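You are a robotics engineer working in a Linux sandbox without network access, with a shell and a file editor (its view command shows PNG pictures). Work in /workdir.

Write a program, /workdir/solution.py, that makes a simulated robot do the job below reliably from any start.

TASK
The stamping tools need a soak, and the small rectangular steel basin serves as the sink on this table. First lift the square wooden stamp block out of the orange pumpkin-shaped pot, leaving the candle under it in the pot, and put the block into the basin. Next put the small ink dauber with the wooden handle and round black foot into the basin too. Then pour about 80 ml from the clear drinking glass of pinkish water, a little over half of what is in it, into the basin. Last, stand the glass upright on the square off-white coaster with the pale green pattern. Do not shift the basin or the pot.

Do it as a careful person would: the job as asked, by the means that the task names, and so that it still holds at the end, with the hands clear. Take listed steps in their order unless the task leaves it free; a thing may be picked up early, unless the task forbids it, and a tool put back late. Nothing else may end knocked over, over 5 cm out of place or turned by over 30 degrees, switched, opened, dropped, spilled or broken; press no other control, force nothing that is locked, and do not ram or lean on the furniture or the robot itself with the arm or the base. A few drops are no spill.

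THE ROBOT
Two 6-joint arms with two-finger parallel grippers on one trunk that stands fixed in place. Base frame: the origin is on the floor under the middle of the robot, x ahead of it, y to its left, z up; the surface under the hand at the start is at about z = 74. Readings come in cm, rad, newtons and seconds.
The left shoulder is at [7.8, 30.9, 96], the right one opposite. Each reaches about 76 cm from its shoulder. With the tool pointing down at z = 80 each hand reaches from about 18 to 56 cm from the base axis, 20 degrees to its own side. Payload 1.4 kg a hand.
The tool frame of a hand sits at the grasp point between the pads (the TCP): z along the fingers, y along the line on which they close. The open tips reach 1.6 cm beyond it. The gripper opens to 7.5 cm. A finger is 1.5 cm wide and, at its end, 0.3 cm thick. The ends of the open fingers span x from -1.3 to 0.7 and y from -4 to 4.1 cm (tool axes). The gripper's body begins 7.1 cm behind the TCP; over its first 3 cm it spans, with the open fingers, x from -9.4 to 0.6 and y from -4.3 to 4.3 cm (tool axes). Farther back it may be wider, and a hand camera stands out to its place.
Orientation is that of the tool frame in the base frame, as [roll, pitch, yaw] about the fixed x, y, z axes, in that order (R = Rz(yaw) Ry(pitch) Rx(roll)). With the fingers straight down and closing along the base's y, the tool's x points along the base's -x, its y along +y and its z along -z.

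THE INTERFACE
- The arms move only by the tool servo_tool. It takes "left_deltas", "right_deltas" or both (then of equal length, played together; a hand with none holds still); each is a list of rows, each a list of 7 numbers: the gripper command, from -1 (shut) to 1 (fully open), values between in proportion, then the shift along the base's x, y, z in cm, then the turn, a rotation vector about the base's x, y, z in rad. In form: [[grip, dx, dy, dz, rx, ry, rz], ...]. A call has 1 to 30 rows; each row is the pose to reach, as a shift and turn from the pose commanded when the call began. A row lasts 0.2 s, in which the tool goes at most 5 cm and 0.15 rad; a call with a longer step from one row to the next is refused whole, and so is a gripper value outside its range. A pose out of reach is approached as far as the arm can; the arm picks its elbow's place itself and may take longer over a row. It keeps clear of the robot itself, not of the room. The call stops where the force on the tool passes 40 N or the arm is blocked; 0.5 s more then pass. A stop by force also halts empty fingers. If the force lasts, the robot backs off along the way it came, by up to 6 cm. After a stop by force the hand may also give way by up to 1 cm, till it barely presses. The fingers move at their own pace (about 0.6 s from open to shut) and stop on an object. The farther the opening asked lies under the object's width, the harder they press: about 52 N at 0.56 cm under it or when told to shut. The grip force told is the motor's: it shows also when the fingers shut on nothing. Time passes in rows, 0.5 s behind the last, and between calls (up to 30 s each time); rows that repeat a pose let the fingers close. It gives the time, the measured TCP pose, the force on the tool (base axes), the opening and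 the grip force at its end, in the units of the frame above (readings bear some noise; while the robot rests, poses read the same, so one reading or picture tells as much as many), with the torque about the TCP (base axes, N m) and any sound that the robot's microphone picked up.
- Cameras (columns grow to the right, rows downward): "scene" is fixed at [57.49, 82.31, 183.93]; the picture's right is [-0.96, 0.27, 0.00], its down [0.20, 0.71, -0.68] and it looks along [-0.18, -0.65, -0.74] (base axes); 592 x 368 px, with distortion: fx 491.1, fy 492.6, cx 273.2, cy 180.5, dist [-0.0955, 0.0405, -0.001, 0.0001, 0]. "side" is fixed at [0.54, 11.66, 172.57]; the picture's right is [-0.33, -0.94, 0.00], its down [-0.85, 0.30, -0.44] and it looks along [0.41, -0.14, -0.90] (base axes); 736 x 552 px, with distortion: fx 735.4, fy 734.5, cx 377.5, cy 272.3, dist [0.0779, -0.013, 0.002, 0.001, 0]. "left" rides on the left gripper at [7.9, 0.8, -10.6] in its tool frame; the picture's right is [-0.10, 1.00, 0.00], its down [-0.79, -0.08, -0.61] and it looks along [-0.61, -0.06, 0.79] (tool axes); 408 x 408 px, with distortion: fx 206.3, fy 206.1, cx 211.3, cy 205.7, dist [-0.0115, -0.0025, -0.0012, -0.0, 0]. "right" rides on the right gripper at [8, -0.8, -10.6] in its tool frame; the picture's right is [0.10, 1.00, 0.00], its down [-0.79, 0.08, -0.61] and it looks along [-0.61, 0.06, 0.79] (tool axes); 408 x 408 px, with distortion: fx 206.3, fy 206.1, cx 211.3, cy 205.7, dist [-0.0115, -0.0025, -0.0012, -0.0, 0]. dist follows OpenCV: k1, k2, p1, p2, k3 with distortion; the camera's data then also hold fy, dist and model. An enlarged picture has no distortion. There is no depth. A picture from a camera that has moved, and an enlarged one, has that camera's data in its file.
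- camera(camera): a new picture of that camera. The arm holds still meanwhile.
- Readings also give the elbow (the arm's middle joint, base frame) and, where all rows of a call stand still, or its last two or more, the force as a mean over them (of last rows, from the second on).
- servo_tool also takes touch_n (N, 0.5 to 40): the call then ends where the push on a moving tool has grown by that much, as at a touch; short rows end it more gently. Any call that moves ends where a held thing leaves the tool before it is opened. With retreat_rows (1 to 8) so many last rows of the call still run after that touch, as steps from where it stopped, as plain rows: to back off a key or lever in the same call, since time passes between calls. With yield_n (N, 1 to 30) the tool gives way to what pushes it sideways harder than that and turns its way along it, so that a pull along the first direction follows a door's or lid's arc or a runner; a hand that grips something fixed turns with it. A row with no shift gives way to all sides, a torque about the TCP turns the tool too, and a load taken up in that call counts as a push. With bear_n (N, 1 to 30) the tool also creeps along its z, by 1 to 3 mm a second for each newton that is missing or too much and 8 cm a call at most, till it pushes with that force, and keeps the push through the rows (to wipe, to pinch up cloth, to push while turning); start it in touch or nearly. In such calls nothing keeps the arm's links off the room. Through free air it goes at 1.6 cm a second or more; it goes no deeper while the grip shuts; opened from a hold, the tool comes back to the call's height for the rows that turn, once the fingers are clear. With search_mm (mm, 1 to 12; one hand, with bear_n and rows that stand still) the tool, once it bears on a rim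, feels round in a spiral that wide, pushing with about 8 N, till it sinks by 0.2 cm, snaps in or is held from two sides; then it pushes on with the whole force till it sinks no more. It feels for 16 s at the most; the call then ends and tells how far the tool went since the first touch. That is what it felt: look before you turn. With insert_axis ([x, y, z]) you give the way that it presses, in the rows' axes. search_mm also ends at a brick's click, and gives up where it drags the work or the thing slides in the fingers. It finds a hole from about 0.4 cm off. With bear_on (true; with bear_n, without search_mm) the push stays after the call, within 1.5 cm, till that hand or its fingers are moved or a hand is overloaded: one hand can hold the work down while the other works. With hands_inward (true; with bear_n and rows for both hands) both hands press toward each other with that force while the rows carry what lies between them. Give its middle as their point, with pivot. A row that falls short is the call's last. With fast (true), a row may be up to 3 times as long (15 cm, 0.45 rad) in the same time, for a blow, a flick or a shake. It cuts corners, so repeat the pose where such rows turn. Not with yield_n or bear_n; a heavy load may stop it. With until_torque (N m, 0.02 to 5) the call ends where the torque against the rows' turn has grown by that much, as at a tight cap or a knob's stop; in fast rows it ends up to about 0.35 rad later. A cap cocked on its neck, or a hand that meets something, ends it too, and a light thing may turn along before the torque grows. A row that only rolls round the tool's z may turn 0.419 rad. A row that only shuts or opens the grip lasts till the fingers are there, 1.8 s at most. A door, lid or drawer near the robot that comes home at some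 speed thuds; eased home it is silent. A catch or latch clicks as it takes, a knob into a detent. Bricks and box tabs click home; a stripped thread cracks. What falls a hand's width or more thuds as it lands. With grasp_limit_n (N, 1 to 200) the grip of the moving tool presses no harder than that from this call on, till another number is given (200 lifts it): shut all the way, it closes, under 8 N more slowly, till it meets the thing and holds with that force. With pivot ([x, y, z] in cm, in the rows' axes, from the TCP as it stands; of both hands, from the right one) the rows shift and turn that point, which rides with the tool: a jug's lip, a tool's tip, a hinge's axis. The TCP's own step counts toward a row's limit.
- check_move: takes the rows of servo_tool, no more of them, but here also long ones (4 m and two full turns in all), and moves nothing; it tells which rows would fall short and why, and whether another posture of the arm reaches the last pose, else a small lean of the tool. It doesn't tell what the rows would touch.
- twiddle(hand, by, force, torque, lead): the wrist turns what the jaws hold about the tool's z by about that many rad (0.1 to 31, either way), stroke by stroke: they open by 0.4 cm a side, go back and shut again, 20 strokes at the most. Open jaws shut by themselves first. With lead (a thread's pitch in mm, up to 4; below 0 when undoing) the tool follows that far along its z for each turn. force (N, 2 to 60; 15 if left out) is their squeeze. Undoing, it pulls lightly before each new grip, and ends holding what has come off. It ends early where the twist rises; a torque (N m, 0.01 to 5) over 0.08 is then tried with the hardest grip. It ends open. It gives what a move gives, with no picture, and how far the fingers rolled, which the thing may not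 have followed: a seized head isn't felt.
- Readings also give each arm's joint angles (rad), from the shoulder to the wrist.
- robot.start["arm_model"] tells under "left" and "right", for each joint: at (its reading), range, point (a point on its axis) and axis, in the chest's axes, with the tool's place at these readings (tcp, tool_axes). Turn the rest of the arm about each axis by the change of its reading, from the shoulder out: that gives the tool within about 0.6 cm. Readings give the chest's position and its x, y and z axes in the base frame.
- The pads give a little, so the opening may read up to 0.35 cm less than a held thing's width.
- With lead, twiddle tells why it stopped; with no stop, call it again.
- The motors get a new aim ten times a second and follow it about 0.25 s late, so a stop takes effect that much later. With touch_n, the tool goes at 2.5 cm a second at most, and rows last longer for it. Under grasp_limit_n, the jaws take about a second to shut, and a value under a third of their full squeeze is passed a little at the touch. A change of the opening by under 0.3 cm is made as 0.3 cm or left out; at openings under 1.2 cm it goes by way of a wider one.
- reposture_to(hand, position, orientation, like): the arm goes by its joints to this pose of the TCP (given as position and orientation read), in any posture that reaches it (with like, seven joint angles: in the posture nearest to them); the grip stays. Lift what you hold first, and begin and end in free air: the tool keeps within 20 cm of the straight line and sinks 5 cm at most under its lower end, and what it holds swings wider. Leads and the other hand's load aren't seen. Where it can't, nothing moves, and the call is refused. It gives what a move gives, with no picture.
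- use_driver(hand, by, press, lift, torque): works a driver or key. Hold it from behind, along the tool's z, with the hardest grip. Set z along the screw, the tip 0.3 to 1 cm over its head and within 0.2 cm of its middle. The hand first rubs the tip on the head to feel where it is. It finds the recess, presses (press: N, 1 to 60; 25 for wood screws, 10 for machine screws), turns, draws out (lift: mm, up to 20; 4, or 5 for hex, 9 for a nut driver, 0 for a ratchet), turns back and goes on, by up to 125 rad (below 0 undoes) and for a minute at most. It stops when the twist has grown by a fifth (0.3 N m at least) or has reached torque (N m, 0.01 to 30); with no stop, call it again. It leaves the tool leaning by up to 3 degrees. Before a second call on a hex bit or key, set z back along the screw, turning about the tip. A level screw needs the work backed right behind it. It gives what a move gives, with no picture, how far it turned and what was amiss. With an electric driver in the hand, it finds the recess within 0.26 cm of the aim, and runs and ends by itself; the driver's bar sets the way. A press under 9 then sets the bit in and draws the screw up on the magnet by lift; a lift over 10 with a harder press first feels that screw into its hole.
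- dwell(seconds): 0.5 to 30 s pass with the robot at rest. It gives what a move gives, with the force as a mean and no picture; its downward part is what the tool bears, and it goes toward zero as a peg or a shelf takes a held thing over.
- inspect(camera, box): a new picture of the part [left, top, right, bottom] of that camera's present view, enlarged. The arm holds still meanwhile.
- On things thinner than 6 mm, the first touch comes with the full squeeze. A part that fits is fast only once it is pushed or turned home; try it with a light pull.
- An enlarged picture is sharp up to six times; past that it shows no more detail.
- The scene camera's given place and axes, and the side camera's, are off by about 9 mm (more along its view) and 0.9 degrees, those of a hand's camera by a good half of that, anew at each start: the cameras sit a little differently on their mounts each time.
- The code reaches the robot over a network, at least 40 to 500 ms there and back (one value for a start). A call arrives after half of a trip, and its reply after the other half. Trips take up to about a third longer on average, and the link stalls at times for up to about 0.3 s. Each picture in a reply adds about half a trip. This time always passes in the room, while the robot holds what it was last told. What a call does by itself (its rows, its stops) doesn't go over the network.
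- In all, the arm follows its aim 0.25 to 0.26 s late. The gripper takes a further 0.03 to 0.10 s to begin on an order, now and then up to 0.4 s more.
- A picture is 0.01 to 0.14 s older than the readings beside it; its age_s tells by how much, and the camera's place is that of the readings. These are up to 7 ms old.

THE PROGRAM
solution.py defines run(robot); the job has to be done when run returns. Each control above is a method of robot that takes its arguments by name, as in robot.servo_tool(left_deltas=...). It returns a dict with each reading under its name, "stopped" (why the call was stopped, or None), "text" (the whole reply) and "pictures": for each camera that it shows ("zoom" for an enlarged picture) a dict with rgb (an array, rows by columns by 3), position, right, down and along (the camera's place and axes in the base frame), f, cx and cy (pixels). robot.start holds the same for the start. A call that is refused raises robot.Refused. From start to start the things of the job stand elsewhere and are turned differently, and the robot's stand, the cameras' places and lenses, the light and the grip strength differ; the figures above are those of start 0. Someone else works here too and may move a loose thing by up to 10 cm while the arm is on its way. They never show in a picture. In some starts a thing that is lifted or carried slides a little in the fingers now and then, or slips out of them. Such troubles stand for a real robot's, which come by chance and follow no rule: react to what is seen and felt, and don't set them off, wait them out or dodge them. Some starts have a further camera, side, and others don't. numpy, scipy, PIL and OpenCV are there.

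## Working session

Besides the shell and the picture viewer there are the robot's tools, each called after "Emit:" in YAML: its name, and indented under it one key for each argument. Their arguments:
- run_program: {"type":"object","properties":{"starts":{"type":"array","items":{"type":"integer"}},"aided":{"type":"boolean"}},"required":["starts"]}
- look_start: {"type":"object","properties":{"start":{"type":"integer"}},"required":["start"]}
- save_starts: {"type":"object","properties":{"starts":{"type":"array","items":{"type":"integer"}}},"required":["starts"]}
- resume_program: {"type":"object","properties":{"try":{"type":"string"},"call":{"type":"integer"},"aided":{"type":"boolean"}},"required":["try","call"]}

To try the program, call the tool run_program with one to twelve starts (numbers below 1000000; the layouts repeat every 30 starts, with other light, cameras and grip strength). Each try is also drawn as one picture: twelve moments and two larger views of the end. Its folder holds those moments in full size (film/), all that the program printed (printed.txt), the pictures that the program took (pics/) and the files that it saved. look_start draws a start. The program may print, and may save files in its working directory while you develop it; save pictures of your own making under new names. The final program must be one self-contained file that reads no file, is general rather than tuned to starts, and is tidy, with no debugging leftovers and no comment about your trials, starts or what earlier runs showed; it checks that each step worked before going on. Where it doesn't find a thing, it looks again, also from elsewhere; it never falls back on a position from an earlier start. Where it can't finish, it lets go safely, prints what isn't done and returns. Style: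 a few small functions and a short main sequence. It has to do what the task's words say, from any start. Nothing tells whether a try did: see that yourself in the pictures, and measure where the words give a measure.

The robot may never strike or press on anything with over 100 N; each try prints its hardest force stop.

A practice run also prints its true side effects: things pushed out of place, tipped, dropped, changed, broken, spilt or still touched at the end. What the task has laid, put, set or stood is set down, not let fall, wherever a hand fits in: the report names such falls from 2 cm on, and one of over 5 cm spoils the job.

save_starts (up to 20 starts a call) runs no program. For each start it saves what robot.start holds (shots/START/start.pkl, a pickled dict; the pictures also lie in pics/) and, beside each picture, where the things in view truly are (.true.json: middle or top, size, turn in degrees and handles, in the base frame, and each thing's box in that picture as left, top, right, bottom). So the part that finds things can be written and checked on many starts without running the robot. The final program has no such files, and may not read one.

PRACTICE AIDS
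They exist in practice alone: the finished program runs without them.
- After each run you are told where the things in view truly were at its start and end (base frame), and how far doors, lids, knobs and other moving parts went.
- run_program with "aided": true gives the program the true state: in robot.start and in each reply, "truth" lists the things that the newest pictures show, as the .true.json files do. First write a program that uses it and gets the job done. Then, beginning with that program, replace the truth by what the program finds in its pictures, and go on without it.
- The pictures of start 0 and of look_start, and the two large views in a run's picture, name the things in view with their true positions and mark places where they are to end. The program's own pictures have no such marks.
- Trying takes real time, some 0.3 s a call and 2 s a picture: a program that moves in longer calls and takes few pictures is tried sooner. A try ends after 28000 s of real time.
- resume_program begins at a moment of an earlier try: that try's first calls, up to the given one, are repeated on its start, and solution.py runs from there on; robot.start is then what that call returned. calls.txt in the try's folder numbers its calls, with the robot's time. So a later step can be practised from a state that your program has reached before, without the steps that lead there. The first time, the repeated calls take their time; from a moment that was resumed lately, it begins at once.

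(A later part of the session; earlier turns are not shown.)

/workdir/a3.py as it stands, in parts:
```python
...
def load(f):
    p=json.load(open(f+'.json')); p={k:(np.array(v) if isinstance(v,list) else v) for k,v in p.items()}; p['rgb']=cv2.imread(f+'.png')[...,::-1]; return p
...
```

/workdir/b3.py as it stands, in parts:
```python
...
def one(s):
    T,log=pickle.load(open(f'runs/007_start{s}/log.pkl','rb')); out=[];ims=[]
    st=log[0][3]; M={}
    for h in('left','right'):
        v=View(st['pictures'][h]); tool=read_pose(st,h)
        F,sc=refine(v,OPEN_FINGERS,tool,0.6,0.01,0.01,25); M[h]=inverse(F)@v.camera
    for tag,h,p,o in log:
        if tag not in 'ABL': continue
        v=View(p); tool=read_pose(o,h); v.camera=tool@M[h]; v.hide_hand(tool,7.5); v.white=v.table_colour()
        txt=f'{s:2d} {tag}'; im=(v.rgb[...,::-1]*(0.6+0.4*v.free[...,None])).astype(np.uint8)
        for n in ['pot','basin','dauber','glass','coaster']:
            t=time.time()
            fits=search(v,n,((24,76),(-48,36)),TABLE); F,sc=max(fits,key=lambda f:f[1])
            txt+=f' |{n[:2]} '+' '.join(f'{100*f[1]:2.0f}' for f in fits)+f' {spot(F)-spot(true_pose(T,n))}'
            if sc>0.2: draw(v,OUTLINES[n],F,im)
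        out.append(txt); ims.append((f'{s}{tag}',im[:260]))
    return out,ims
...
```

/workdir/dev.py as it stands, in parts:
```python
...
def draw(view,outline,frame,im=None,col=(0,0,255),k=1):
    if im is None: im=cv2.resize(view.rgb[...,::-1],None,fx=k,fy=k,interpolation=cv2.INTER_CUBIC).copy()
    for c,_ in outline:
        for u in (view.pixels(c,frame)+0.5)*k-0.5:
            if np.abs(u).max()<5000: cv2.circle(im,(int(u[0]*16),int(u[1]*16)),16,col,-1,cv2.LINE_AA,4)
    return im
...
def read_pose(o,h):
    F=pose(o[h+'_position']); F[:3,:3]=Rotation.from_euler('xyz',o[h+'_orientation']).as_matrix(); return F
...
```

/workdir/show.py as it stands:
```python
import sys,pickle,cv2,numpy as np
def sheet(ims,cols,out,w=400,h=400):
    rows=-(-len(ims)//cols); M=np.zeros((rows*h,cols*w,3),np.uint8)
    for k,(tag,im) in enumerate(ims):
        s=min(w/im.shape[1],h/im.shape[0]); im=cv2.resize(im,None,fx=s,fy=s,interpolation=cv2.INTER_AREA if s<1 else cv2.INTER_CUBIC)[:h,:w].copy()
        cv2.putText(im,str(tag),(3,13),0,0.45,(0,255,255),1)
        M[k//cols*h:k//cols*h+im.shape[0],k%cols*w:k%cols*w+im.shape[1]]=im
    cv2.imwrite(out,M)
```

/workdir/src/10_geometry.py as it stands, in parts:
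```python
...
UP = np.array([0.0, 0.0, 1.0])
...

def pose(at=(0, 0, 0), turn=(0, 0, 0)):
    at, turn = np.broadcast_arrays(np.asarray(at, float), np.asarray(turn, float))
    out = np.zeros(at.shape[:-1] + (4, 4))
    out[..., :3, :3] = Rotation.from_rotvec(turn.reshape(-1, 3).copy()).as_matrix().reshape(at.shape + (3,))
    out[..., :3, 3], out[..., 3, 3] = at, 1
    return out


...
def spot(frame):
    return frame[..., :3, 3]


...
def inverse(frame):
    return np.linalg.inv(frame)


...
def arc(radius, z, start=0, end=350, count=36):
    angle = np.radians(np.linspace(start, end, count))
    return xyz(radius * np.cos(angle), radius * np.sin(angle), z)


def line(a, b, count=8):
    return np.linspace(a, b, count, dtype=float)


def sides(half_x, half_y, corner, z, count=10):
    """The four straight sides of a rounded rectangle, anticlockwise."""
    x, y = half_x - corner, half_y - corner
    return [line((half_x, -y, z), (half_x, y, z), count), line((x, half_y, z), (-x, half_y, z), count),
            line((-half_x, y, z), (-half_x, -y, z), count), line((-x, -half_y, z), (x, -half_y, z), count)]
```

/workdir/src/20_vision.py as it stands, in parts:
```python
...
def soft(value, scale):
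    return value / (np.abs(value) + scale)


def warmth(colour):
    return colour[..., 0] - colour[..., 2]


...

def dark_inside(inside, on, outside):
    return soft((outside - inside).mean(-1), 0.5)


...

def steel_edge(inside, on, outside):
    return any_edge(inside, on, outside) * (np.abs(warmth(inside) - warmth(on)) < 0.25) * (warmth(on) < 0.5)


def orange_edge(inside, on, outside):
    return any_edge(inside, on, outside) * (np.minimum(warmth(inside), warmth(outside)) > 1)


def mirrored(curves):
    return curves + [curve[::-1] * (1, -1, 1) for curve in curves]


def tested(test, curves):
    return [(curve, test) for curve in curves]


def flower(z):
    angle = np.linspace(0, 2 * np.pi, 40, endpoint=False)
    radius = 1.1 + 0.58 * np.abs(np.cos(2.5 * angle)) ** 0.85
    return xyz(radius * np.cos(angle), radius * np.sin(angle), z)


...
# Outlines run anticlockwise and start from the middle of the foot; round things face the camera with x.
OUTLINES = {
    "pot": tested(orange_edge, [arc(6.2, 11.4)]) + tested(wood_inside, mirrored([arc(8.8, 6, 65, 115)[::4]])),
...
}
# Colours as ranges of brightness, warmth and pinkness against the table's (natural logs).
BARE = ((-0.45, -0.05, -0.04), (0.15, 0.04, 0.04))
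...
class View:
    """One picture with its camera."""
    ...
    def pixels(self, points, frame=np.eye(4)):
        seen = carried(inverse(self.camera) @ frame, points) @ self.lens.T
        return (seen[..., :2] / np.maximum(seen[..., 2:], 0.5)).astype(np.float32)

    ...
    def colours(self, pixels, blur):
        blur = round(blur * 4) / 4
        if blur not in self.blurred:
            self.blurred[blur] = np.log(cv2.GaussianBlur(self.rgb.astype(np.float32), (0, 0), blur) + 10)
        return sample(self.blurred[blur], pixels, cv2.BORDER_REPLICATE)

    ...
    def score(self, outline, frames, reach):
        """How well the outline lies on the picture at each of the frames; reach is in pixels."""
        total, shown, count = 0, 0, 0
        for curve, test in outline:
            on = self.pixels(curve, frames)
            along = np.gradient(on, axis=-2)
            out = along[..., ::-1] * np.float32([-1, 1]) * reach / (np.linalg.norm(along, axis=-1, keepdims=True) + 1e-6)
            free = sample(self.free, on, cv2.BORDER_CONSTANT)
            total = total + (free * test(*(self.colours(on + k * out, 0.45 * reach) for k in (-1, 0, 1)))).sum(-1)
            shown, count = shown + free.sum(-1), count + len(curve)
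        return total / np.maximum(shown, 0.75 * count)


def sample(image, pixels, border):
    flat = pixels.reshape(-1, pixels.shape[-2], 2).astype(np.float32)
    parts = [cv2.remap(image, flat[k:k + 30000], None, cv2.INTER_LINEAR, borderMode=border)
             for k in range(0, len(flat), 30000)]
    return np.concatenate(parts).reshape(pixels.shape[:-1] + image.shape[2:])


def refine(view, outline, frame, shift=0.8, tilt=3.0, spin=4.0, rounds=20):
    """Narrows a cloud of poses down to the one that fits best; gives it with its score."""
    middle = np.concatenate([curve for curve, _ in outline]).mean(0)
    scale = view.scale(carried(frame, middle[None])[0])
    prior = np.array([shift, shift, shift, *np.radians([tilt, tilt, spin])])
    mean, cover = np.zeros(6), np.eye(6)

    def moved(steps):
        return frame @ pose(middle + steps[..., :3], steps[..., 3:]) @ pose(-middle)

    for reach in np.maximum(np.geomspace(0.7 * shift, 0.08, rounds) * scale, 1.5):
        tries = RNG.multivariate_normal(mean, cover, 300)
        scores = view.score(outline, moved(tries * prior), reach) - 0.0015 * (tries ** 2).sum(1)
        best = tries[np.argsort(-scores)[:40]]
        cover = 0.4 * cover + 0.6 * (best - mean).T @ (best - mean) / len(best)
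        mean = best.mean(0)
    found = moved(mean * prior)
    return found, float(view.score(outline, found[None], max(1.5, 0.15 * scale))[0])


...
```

View /workdir/v/a.png

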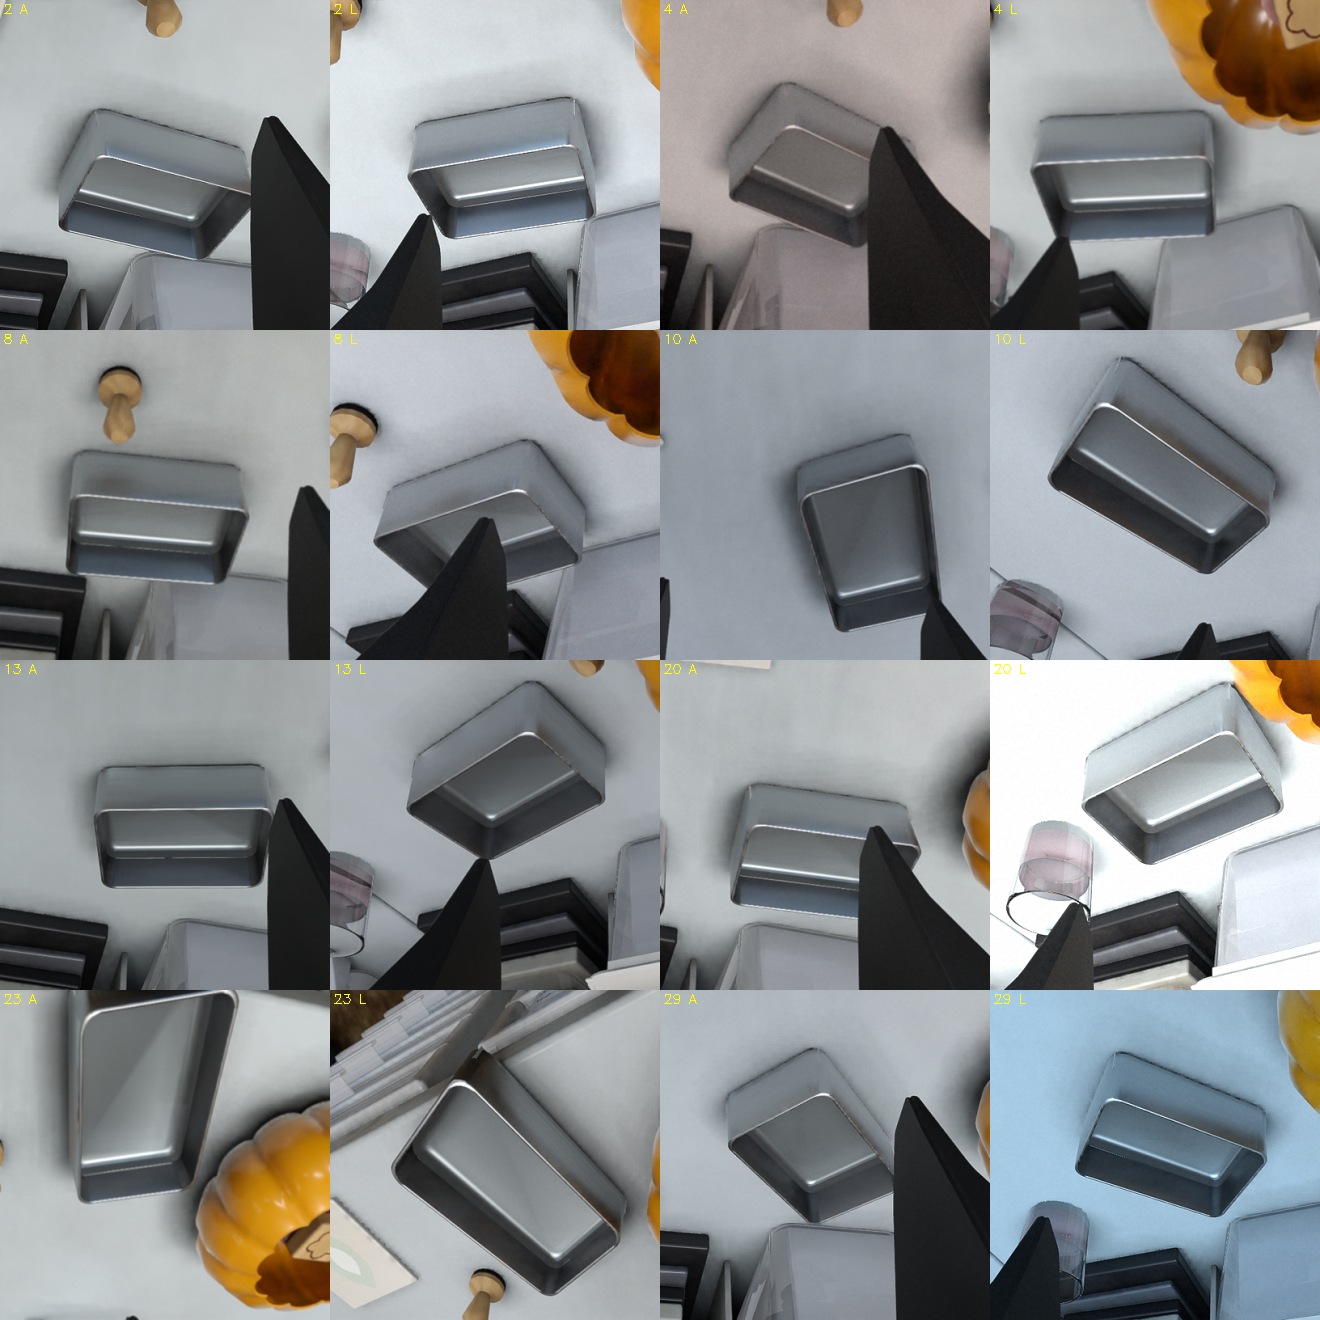

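```bash
cd /workdir && python3 - <<'E'
s=open('src/20_vision.py').read()
s=s.replace('''def dark_inside(''','''def bright_line(inside, on, outside):
    return soft(np.maximum(on - np.maximum(inside, outside), -0.03).mean(-1), 0.1)


def dark_inside(''')
a=s.index('def steel_edge'); b=s.index('def orange_edge')
s=s[:a]+'''def steel_inside(inside, on, outside):
    return soft((outside - inside).mean(-1), 0.2) * (warmth(inside) < 0.6)


def steel_outside(inside, on, outside):
    return steel_inside(outside, on, inside)


'''+s[b:]
s=s.replace('''def tested(test, curves):
    return [(curve, test) for curve in curves]''','''def tested(test, curves, side=0):
    """With a side, a curve counts only where it faces towards the camera (NEAR) or away from it (FAR)."""
    return [(curve, test, side) for curve in curves]''')
a=s.index('OUTLINES = {'); b=s.index('# Colours as ranges')
s=s[:a]+'''NEAR, FAR = 1, -1
OUTLINES = {
    "pot": tested(orange_edge, [arc(6.2, 11.4)]) + tested(wood_inside, mirrored([arc(8.8, 6, 65, 115)[::4]])),
    "block": tested(any_edge, sides(1.95, 1.95, 0.3, 2.4)) + tested(dark_line, [flower(2.4)]),
    "dauber": tested(wood_inside, mirrored([line((0, 0.86, 3.6), (0, 1.15, 5.9)), arc(1.65, 1.25, 85, 130, 5),
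                                            line((0, 1.05, 6.2), (0, 0.62, 6.9), 3), arc(0.55, 7, 130, 175, 3)]))
    + tested(any_edge, [arc(1.7, 0.65, -65, 65, 9)]) + tested(dark_inside, [arc(1.7, 0, -65, 65, 9)]),
    "basin": tested(bright_line, [rounded(7.4, 4.9, 1.2, 6)], NEAR) + tested(steel_inside, [rounded(7.4, 4.9, 1.2, 6)], FAR)
    + tested(steel_inside, [rounded(7.3, 4.8, 1.2, 0.1, 40)], NEAR)
    + tested(steel_outside, [rounded(7.1, 4.6, 1.2, 0.7, 24)], FAR),
    "glass": tested(dark_line, [arc(3.85, 9.1, 0, 354, 60)]) + tested(pink_inside, [arc(3.5, 1.0, -75, 75, 20)]),
    "coaster": tested(cream_inside, sides(4.72, 4.72, 0.4, 0.5)),
}
'''+s[b:]
s=s.replace('''        for curve, test in outline:
            on = self.pixels(curve, frames)''','''        eye = spot(inverse(frames) @ self.camera)[:, None]
        for curve, test, side in outline:
            weight = 1.0
            if side:
                outward = unit(np.cross(np.gradient(curve, axis=0), UP))
                weight = np.clip(10 * side * (unit(eye - curve) * outward).sum(-1), 0, 1)
            on = self.pixels(curve, frames)''')
s=s.replace('''            out = along[..., ::-1] * np.float32([-1, 1]) * reach / (np.linalg.norm(along, axis=-1, keepdims=True) + 1e-6)
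            free = sample(self.free, on, cv2.BORDER_CONSTANT)''','''            out = unit(along[..., ::-1] * np.float32([-1, 1])) * reach
            free = weight * sample(self.free, on, cv2.BORDER_CONSTANT)''')
s=s.replace("count + len(curve)","count + (weight * np.ones(len(curve))).sum(-1)")
s=s.replace("for curve, _ in outline","for curve, _, _ in outline")
open('src/20_vision.py','w').write(s)
s=open('src/10_geometry.py').read()
s=s.replace('''def pose(at''','''def unit(vectors):
    return vectors / (np.linalg.norm(vectors, axis=-1, keepdims=True) + 1e-9)


def pose(at''',1)
s=s.rstrip()+'''


def rounded(half_x, half_y, corner, z, count=64):
    """Evenly spaced points round a rounded rectangle, anticlockwise."""
    ring = np.concatenate([arc(corner, z, 90 * k, 90 * k + 90, 6) + (x * (half_x - corner), y * (half_y - corner), 0)
                           for k, (x, y) in enumerate([(1, 1), (-1, 1), (-1, -1), (1, -1), (1, 1)])])[:25]
    way = np.r_[0, np.cumsum(np.linalg.norm(np.diff(ring, axis=0), axis=1))]
    return np.column_stack([np.interp(np.linspace(0, way[-1], count, endpoint=False), way, part) for part in ring.T])


'''
open('src/10_geometry.py','w').write(s)
s=open('dev.py').read()
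s=s.replace('''    for c,_ in outline:
''','''    for c,_,sd in outline:
        if sd:
            eye=spot(inverse(frame)@view.camera); c=c[sd*(unit(eye-c)*unit(np.cross(np.gradient(c,axis=0),UP))).sum(-1)>0.03]
            if not len(c): continue
''')
open('dev.py','w').write(s)
E
sed -i "s/for n in \['pot','basin','dauber','glass','coaster'\]:/for n in ['basin']:/" b3.py; time python3 b3.py
```

```text
 2 A |ba 31 39 34 30 [ 2.8 -1.1 -0. ]
 2 B |ba 35 24 35 17 [ 2.6 -1.1  0.7]
 2 L |ba 43 33 48 23 [-31.4  14.   -1.4]
 4 A |ba 35 35 18 21 [ 1.4 -1.  -0.9]
 4 B |ba 37 30 37 23 [ 1.4 -0.  -0.2]
 4 L |ba 39 21 28 23 [ 0.9 -2.8 -0.4]
 8 A |ba 38 39 33 33 [ 4.8  2.6 -1.4]
 8 B |ba 46 47 30 30 [ 1.8 -0.9  0.7]
 8 L |ba 21 31 22 21 [ 2.  -1.9  1.4]
10 A |ba 49 49 47 32 [4.4 4.9 1. ]
10 B |ba 48 49 31 53 [ 7.6  5.6 -2.4]
10 L |ba 49 29 29 35 [-0.5  1.3 -1.1]
13 A |ba 61 56 33 60 [ 0.8  1.7 -0.1]
13 B |ba 59 59 36 27 [0.9 1.5 0.4]
13 L |ba 39 38 27 46 [-31.2  13.8  -0.9]
20 A |ba 35 29 34 29 [2.7 0.2 0.4]
20 B |ba 49 25 22 49 [3.1 1.  1.2]
20 L |ba 32 44 22 16 [ 16.6 -10.5  -0.8]
23 A |ba 53 29 28 26 [-3.9 -2.9 -3.2]
23 B |ba 25 21 22 14 [ 21.1 -24.5  -0.1]
23 L |ba 53 29 34 30 [ 1.8  0.6 -0.9]
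29 A |ba 44 36 31 43 [-0.2 -1.5 -1. ]
29 B |ba 55 54 23 34 [-0.2 -1.4 -1.4]
29 L |ba 54 43 54 38 [-0.4  1.7 -1.1]
real	0m21.704s
user	0m38.633s
sys	0m2.647s
```

View /workdir/v/a.png

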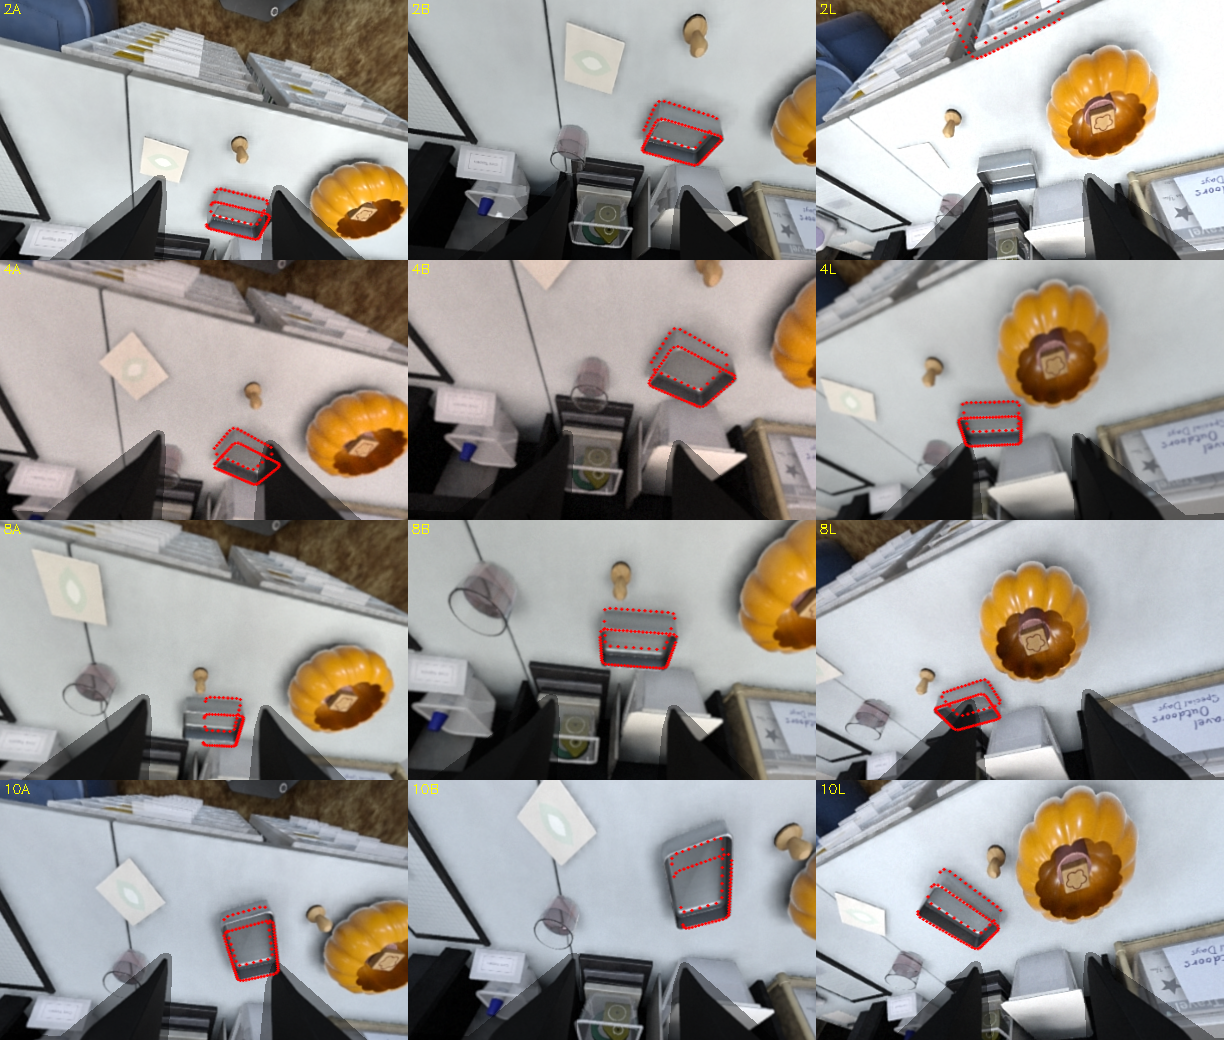

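```bash
cd /workdir && python3 - <<'E'
s=open('src/20_vision.py').read()
s=s.replace("weight = np.clip(10 * side * (unit(eye - curve) * outward).sum(-1), 0, 1)","weight = np.clip(0.5 + 10 * side * ((unit(eye - curve) * outward).sum(-1) - 0.12), 0, 1)")
s=s.replace('''            total = total + (free * test(*(self.colours(on + k * out, 0.45 * reach) for k in (-1, 0, 1)))).sum(-1)''','''            found = ndimage.uniform_filter1d(test(*(self.colours(on + k * out, 0.45 * reach) for k in (-1, 0, 1))), 3)
            total = total + (free * found * (2 - found)).sum(-1)''')
open('src/20_vision.py','w').write(s)
s=open('dev.py').read()
s=s.replace("c=c[sd*(unit(eye-c)*unit(np.cross(np.gradient(c,axis=0),UP))).sum(-1)>0.03]","c=c[sd*((unit(eye-c)*unit(np.cross(np.gradient(c,axis=0),UP))).sum(-1)-0.12)>0]")
open('dev.py','w').write(s)
E
time python3 b3.py
```

```text
 2 A |ba 53 44 33 53 [ 3.3 -0.6 -0.4]
 2 B |ba 48 31 48 24 [ 2.6 -1.1  0.7]
 2 L |ba 45 44 38 24 [ 0.2 -0.3  0.3]
 4 A |ba 50 50 49 31 [ 1.2 -1.1 -0.8]
 4 B |ba 49 21 49 28 [ 1.4 -0.  -0.2]
 4 L |ba 54 23 35 29 [-0.2 -2.3 -0.3]
 8 A |ba 55 55 42 26 [ 1.6 -0.7  0.4]
 8 B |ba 64 63 31 28 [ 3.1 -0.8  0.2]
 8 L |ba 43 29 30 28 [ 2.1 -1.9  1.3]
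10 A |ba 64 64 63 43 [5.  5.1 0.5]
10 B |ba 65 59 42 64 [5.3 3.7 0.5]
10 L |ba 64 35 35 63 [-0.3  1.2 -1.3]
13 A |ba 81 59 81 39 [0.6 1.7 0.1]
13 B |ba 79 79 33 34 [0.9 1.5 0.4]
13 L |ba 50 42 32 34 [-3.3  2.5 -2. ]
20 A |ba 26 49 30 28 [2.8 0.2 0.3]
20 B |ba 60 33 26 60 [3.3 0.6 1.1]
20 L |ba 51 56 21 36 [-2.   3.1 -2.7]
23 A |ba 43 38 56 44 [-4.5 -4.1 -1.2]
23 B |ba 32 32 30 22 [26.  -2.8  1.6]
23 L |ba 68 30 33 31 [ 1.9  0.7 -0.9]
29 A |ba 57 45 34 40 [ 0.  -1.5 -1.1]
29 B |ba 70 63 26 22 [ 0.4 -1.3 -1.9]
29 L |ba 70 70 35 35 [-0.6  1.6 -0.9]
real	0m22.971s
user	0m41.369s
sys	0m3.264s
```

```bash
cd /workdir && python3 - <<'E'
from dev import *
T,log=pickle.load(open('runs/007_start2/log.pkl','rb'))
for tag,h,p,o in log:
    print(tag,{k:v for k,v in p.items() if k!='rgb'}); v=View(p); print((inverse(read_pose(o,h))@v.camera)[:3].round(3).tolist())
print(log[1][3]['text'])
E
cat runs/007_start2/pics/*zoom*.json | head -30; ls runs/007_start2/pics
```

```text
start {'position': array([ 22.21, -15.61, 111.89]), 'right': array([-0.1 ,  0.99,  0.  ]), 'down': array([0.77, 0.08, 0.63]), 'along': array([ 0.63,  0.07, -0.78]), 'f': 206.3, 'cx': 211.3, 'cy': 205.7, 'fy': 206.1, 'dist': array([-0.01, -0.  , -0.  , -0.  ,  0.  ]), 'model': 'radial', 'age_s': 0.042}
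[[0.099, -0.786, -0.61, 7.901], [0.995, 0.078, 0.061, -0.788], [0.0, -0.613, 0.79, -10.593]]
A {'position': array([ 21.51, -14.17, 114.89]), 'right': array([-0.17,  0.98, -0.  ]), 'down': array([0.68, 0.12, 0.72]), 'along': array([ 0.71,  0.12, -0.69]), 'f': 206.3, 'cx': 211.3, 'cy': 205.7, 'fy': 206.1, 'dist': array([-0.01, -0.  , -0.  , -0.  ,  0.  ]), 'model': 'radial', 'age_s': 0.025}
[[0.099, -0.785, -0.611, 7.939], [0.995, 0.077, 0.062, -0.821], [-0.001, -0.614, 0.789, -10.617]]
Acleaner tank {'position': array([ 21.51, -14.17, 114.89]), 'right': array([-0.17,  0.98, -0.  ]), 'down': array([0.68, 0.12, 0.72]), 'along': array([ 0.71,  0.12, -0.69]), 'f': 755.7, 'cx': 89.1, 'cy': 200.6, 'age_s': 0.032}
[[0.099, -0.785, -0.611, 7.939], [0.995, 0.077, 0.062, -0.821], [-0.001, -0.614, 0.789, -10.617]]
B {'position': array([ 26.7 , -14.72, 113.69]), 'right': array([-0.09,  0.99, -0.06]), 'down': array([0.42, 0.09, 0.9 ]), 'along': array([ 0.9 ,  0.06, -0.42]), 'f': 206.3, 'cx': 211.3, 'cy': 205.7, 'fy': 206.1, 'dist': array([-0.01, -0.  , -0.  , -0.  ,  0.  ]), 'model': 'radial', 'age_s': 0.051}
[[0.099, -0.786, -0.61, 7.903], [0.995, 0.078, 0.061, -0.828], [-0.0, -0.613, 0.79, -10.592]]
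L {'position': array([ 22.59,  20.01, 115.65]), 'right': array([0.35, 0.94, 0.03]), 'down': array([ 0.51, -0.22,  0.83]), 'along': array([ 0.79, -0.28, -0.55]), 'f': 206.3, 'cx': 211.3, 'cy': 205.7, 'fy': 206.1, 'dist': array([-0.01, -0.  , -0.  , -0.  ,  0.  ]), 'model': 'radial', 'age_s': 0.047}
[[-0.097, -0.786, -0.611, 7.977], [0.995, -0.077, -0.058, 0.796], [-0.001, -0.614, 0.789, -10.608]]
Lcleaner tank {'position': array([ 22.59,  20.01, 115.65]), 'right': array([0.35, 0.94, 0.03]), 'down': array([ 0.51, -0.22,  0.83]), 'along': array([ 0.79, -0.28, -0.55]), 'f': 770.0, 'cx': 285.5, 'cy': 335.6, 'age_s': 0.024}
[[-0.097, -0.786, -0.611, 7.977], [0.995, -0.077, -0.058, 0.796], [-0.001, -0.614, 0.789, -10.608]]
Lflower rubber stamp {'position': array([ 22.59,  20.01, 115.65]), 'right': array([0.35, 0.94, 0.03]), 'down': array([ 0.51, -0.22,  0.83]), 'along': array([ 0.79, -0.28, -0.55]), 'f': 831.1, 'cx': -83.3, 'cy': 579.9, 'age_s': 0.029}
[[-0.097, -0.786, -0.611, 7.977], [0.995, -0.077, -0.058, 0.796], [-0.001, -0.614, 0.789, -10.608]]
clock: 3.6
left_position: [23.76, 39.86, 103.98]
left_orientation: [3.138, 0.166, -2.964]
left_ft_force: [-2.4, -1.6, -2.8]
left_ft_torque: [0.02, 0.08, 0.04]
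left_width: 7.5
left_grasp_force: 0.0
left_joint angles: [-0.482, -0.216, 0.0, 1.761, 1.438, 1.525, -0.298]
left_elbow: [2.7, 28.3, 121.79]
right_position: [30.81, -12.53, 105.55]
right_orientation: [3.131, 0.146, -3.066]
right_ft_force: [0.1, -0.7, -1.3]
right_ft_torque: [0.04, -0.02, 0.0]
right_width: 7.5
right_grasp_force: 0.0
right_joint angles: [0.578, 0.19, 0.0, 1.293, 1.522, 1.632, 0.497]
right_elbow: [11.9, -26.2, 121.89]
right hand out of reach, approached as far as the arm can: row 2 (row 2: joint 4 at its end (1 is at the shoulder); short by 1.3 cm and 0.035 rad)
right joints allow a turn about the tool's z of: [1.571, -2.618]
chest position: [-0.01, 0.0, 95.99]
chest axes: [[1.0, 0.0, 0.0], [0.0, 1.0, 0.0], [0.0, 0.0, 1.0]]
{"position": [21.51, -14.17, 114.89], "right": [-0.1745, 0.9847, -0.0026], "down": [0.6803, 0.1224, 0.7226], "along": [0.7119, 0.1243, -0.6913], "f": 755.7, "cx": 89.1, "cy": 200.6, "age_s": 0.032}{"position": [22.59, 20.01, 115.65], "right": [0.3519, 0.9357, 0.0268], "down": [0.5089, -0.2153, 0.8335], "along": [0.7856, -0.2797, -0.5519], "f": 770.0, "cx": 285.5, "cy": 335.6, "age_s": 0.024}{"position": [22.59, 20.01, 115.65], "right": [0.3519, 0.9357, 0.0268], "down": [0.5089, -0.2153, 0.8336], "along": [0.7857, -0.2797, -0.5518], "f": 831.1, "cx": -83.3, "cy": 579.9, "age_s": 0.029}000_left.json
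000_left.png
000_right.json
000_right.png
000_scene.json
000_scene.png
000_side.json
000_side.png
003_right.json
003_right.png
004_zoom.json
004_zoom.png
007_right.json
007_right.png
010_left.json
010_left.png
012_zoom.json
012_zoom.png
013_zoom.json
013_zoom.png
```

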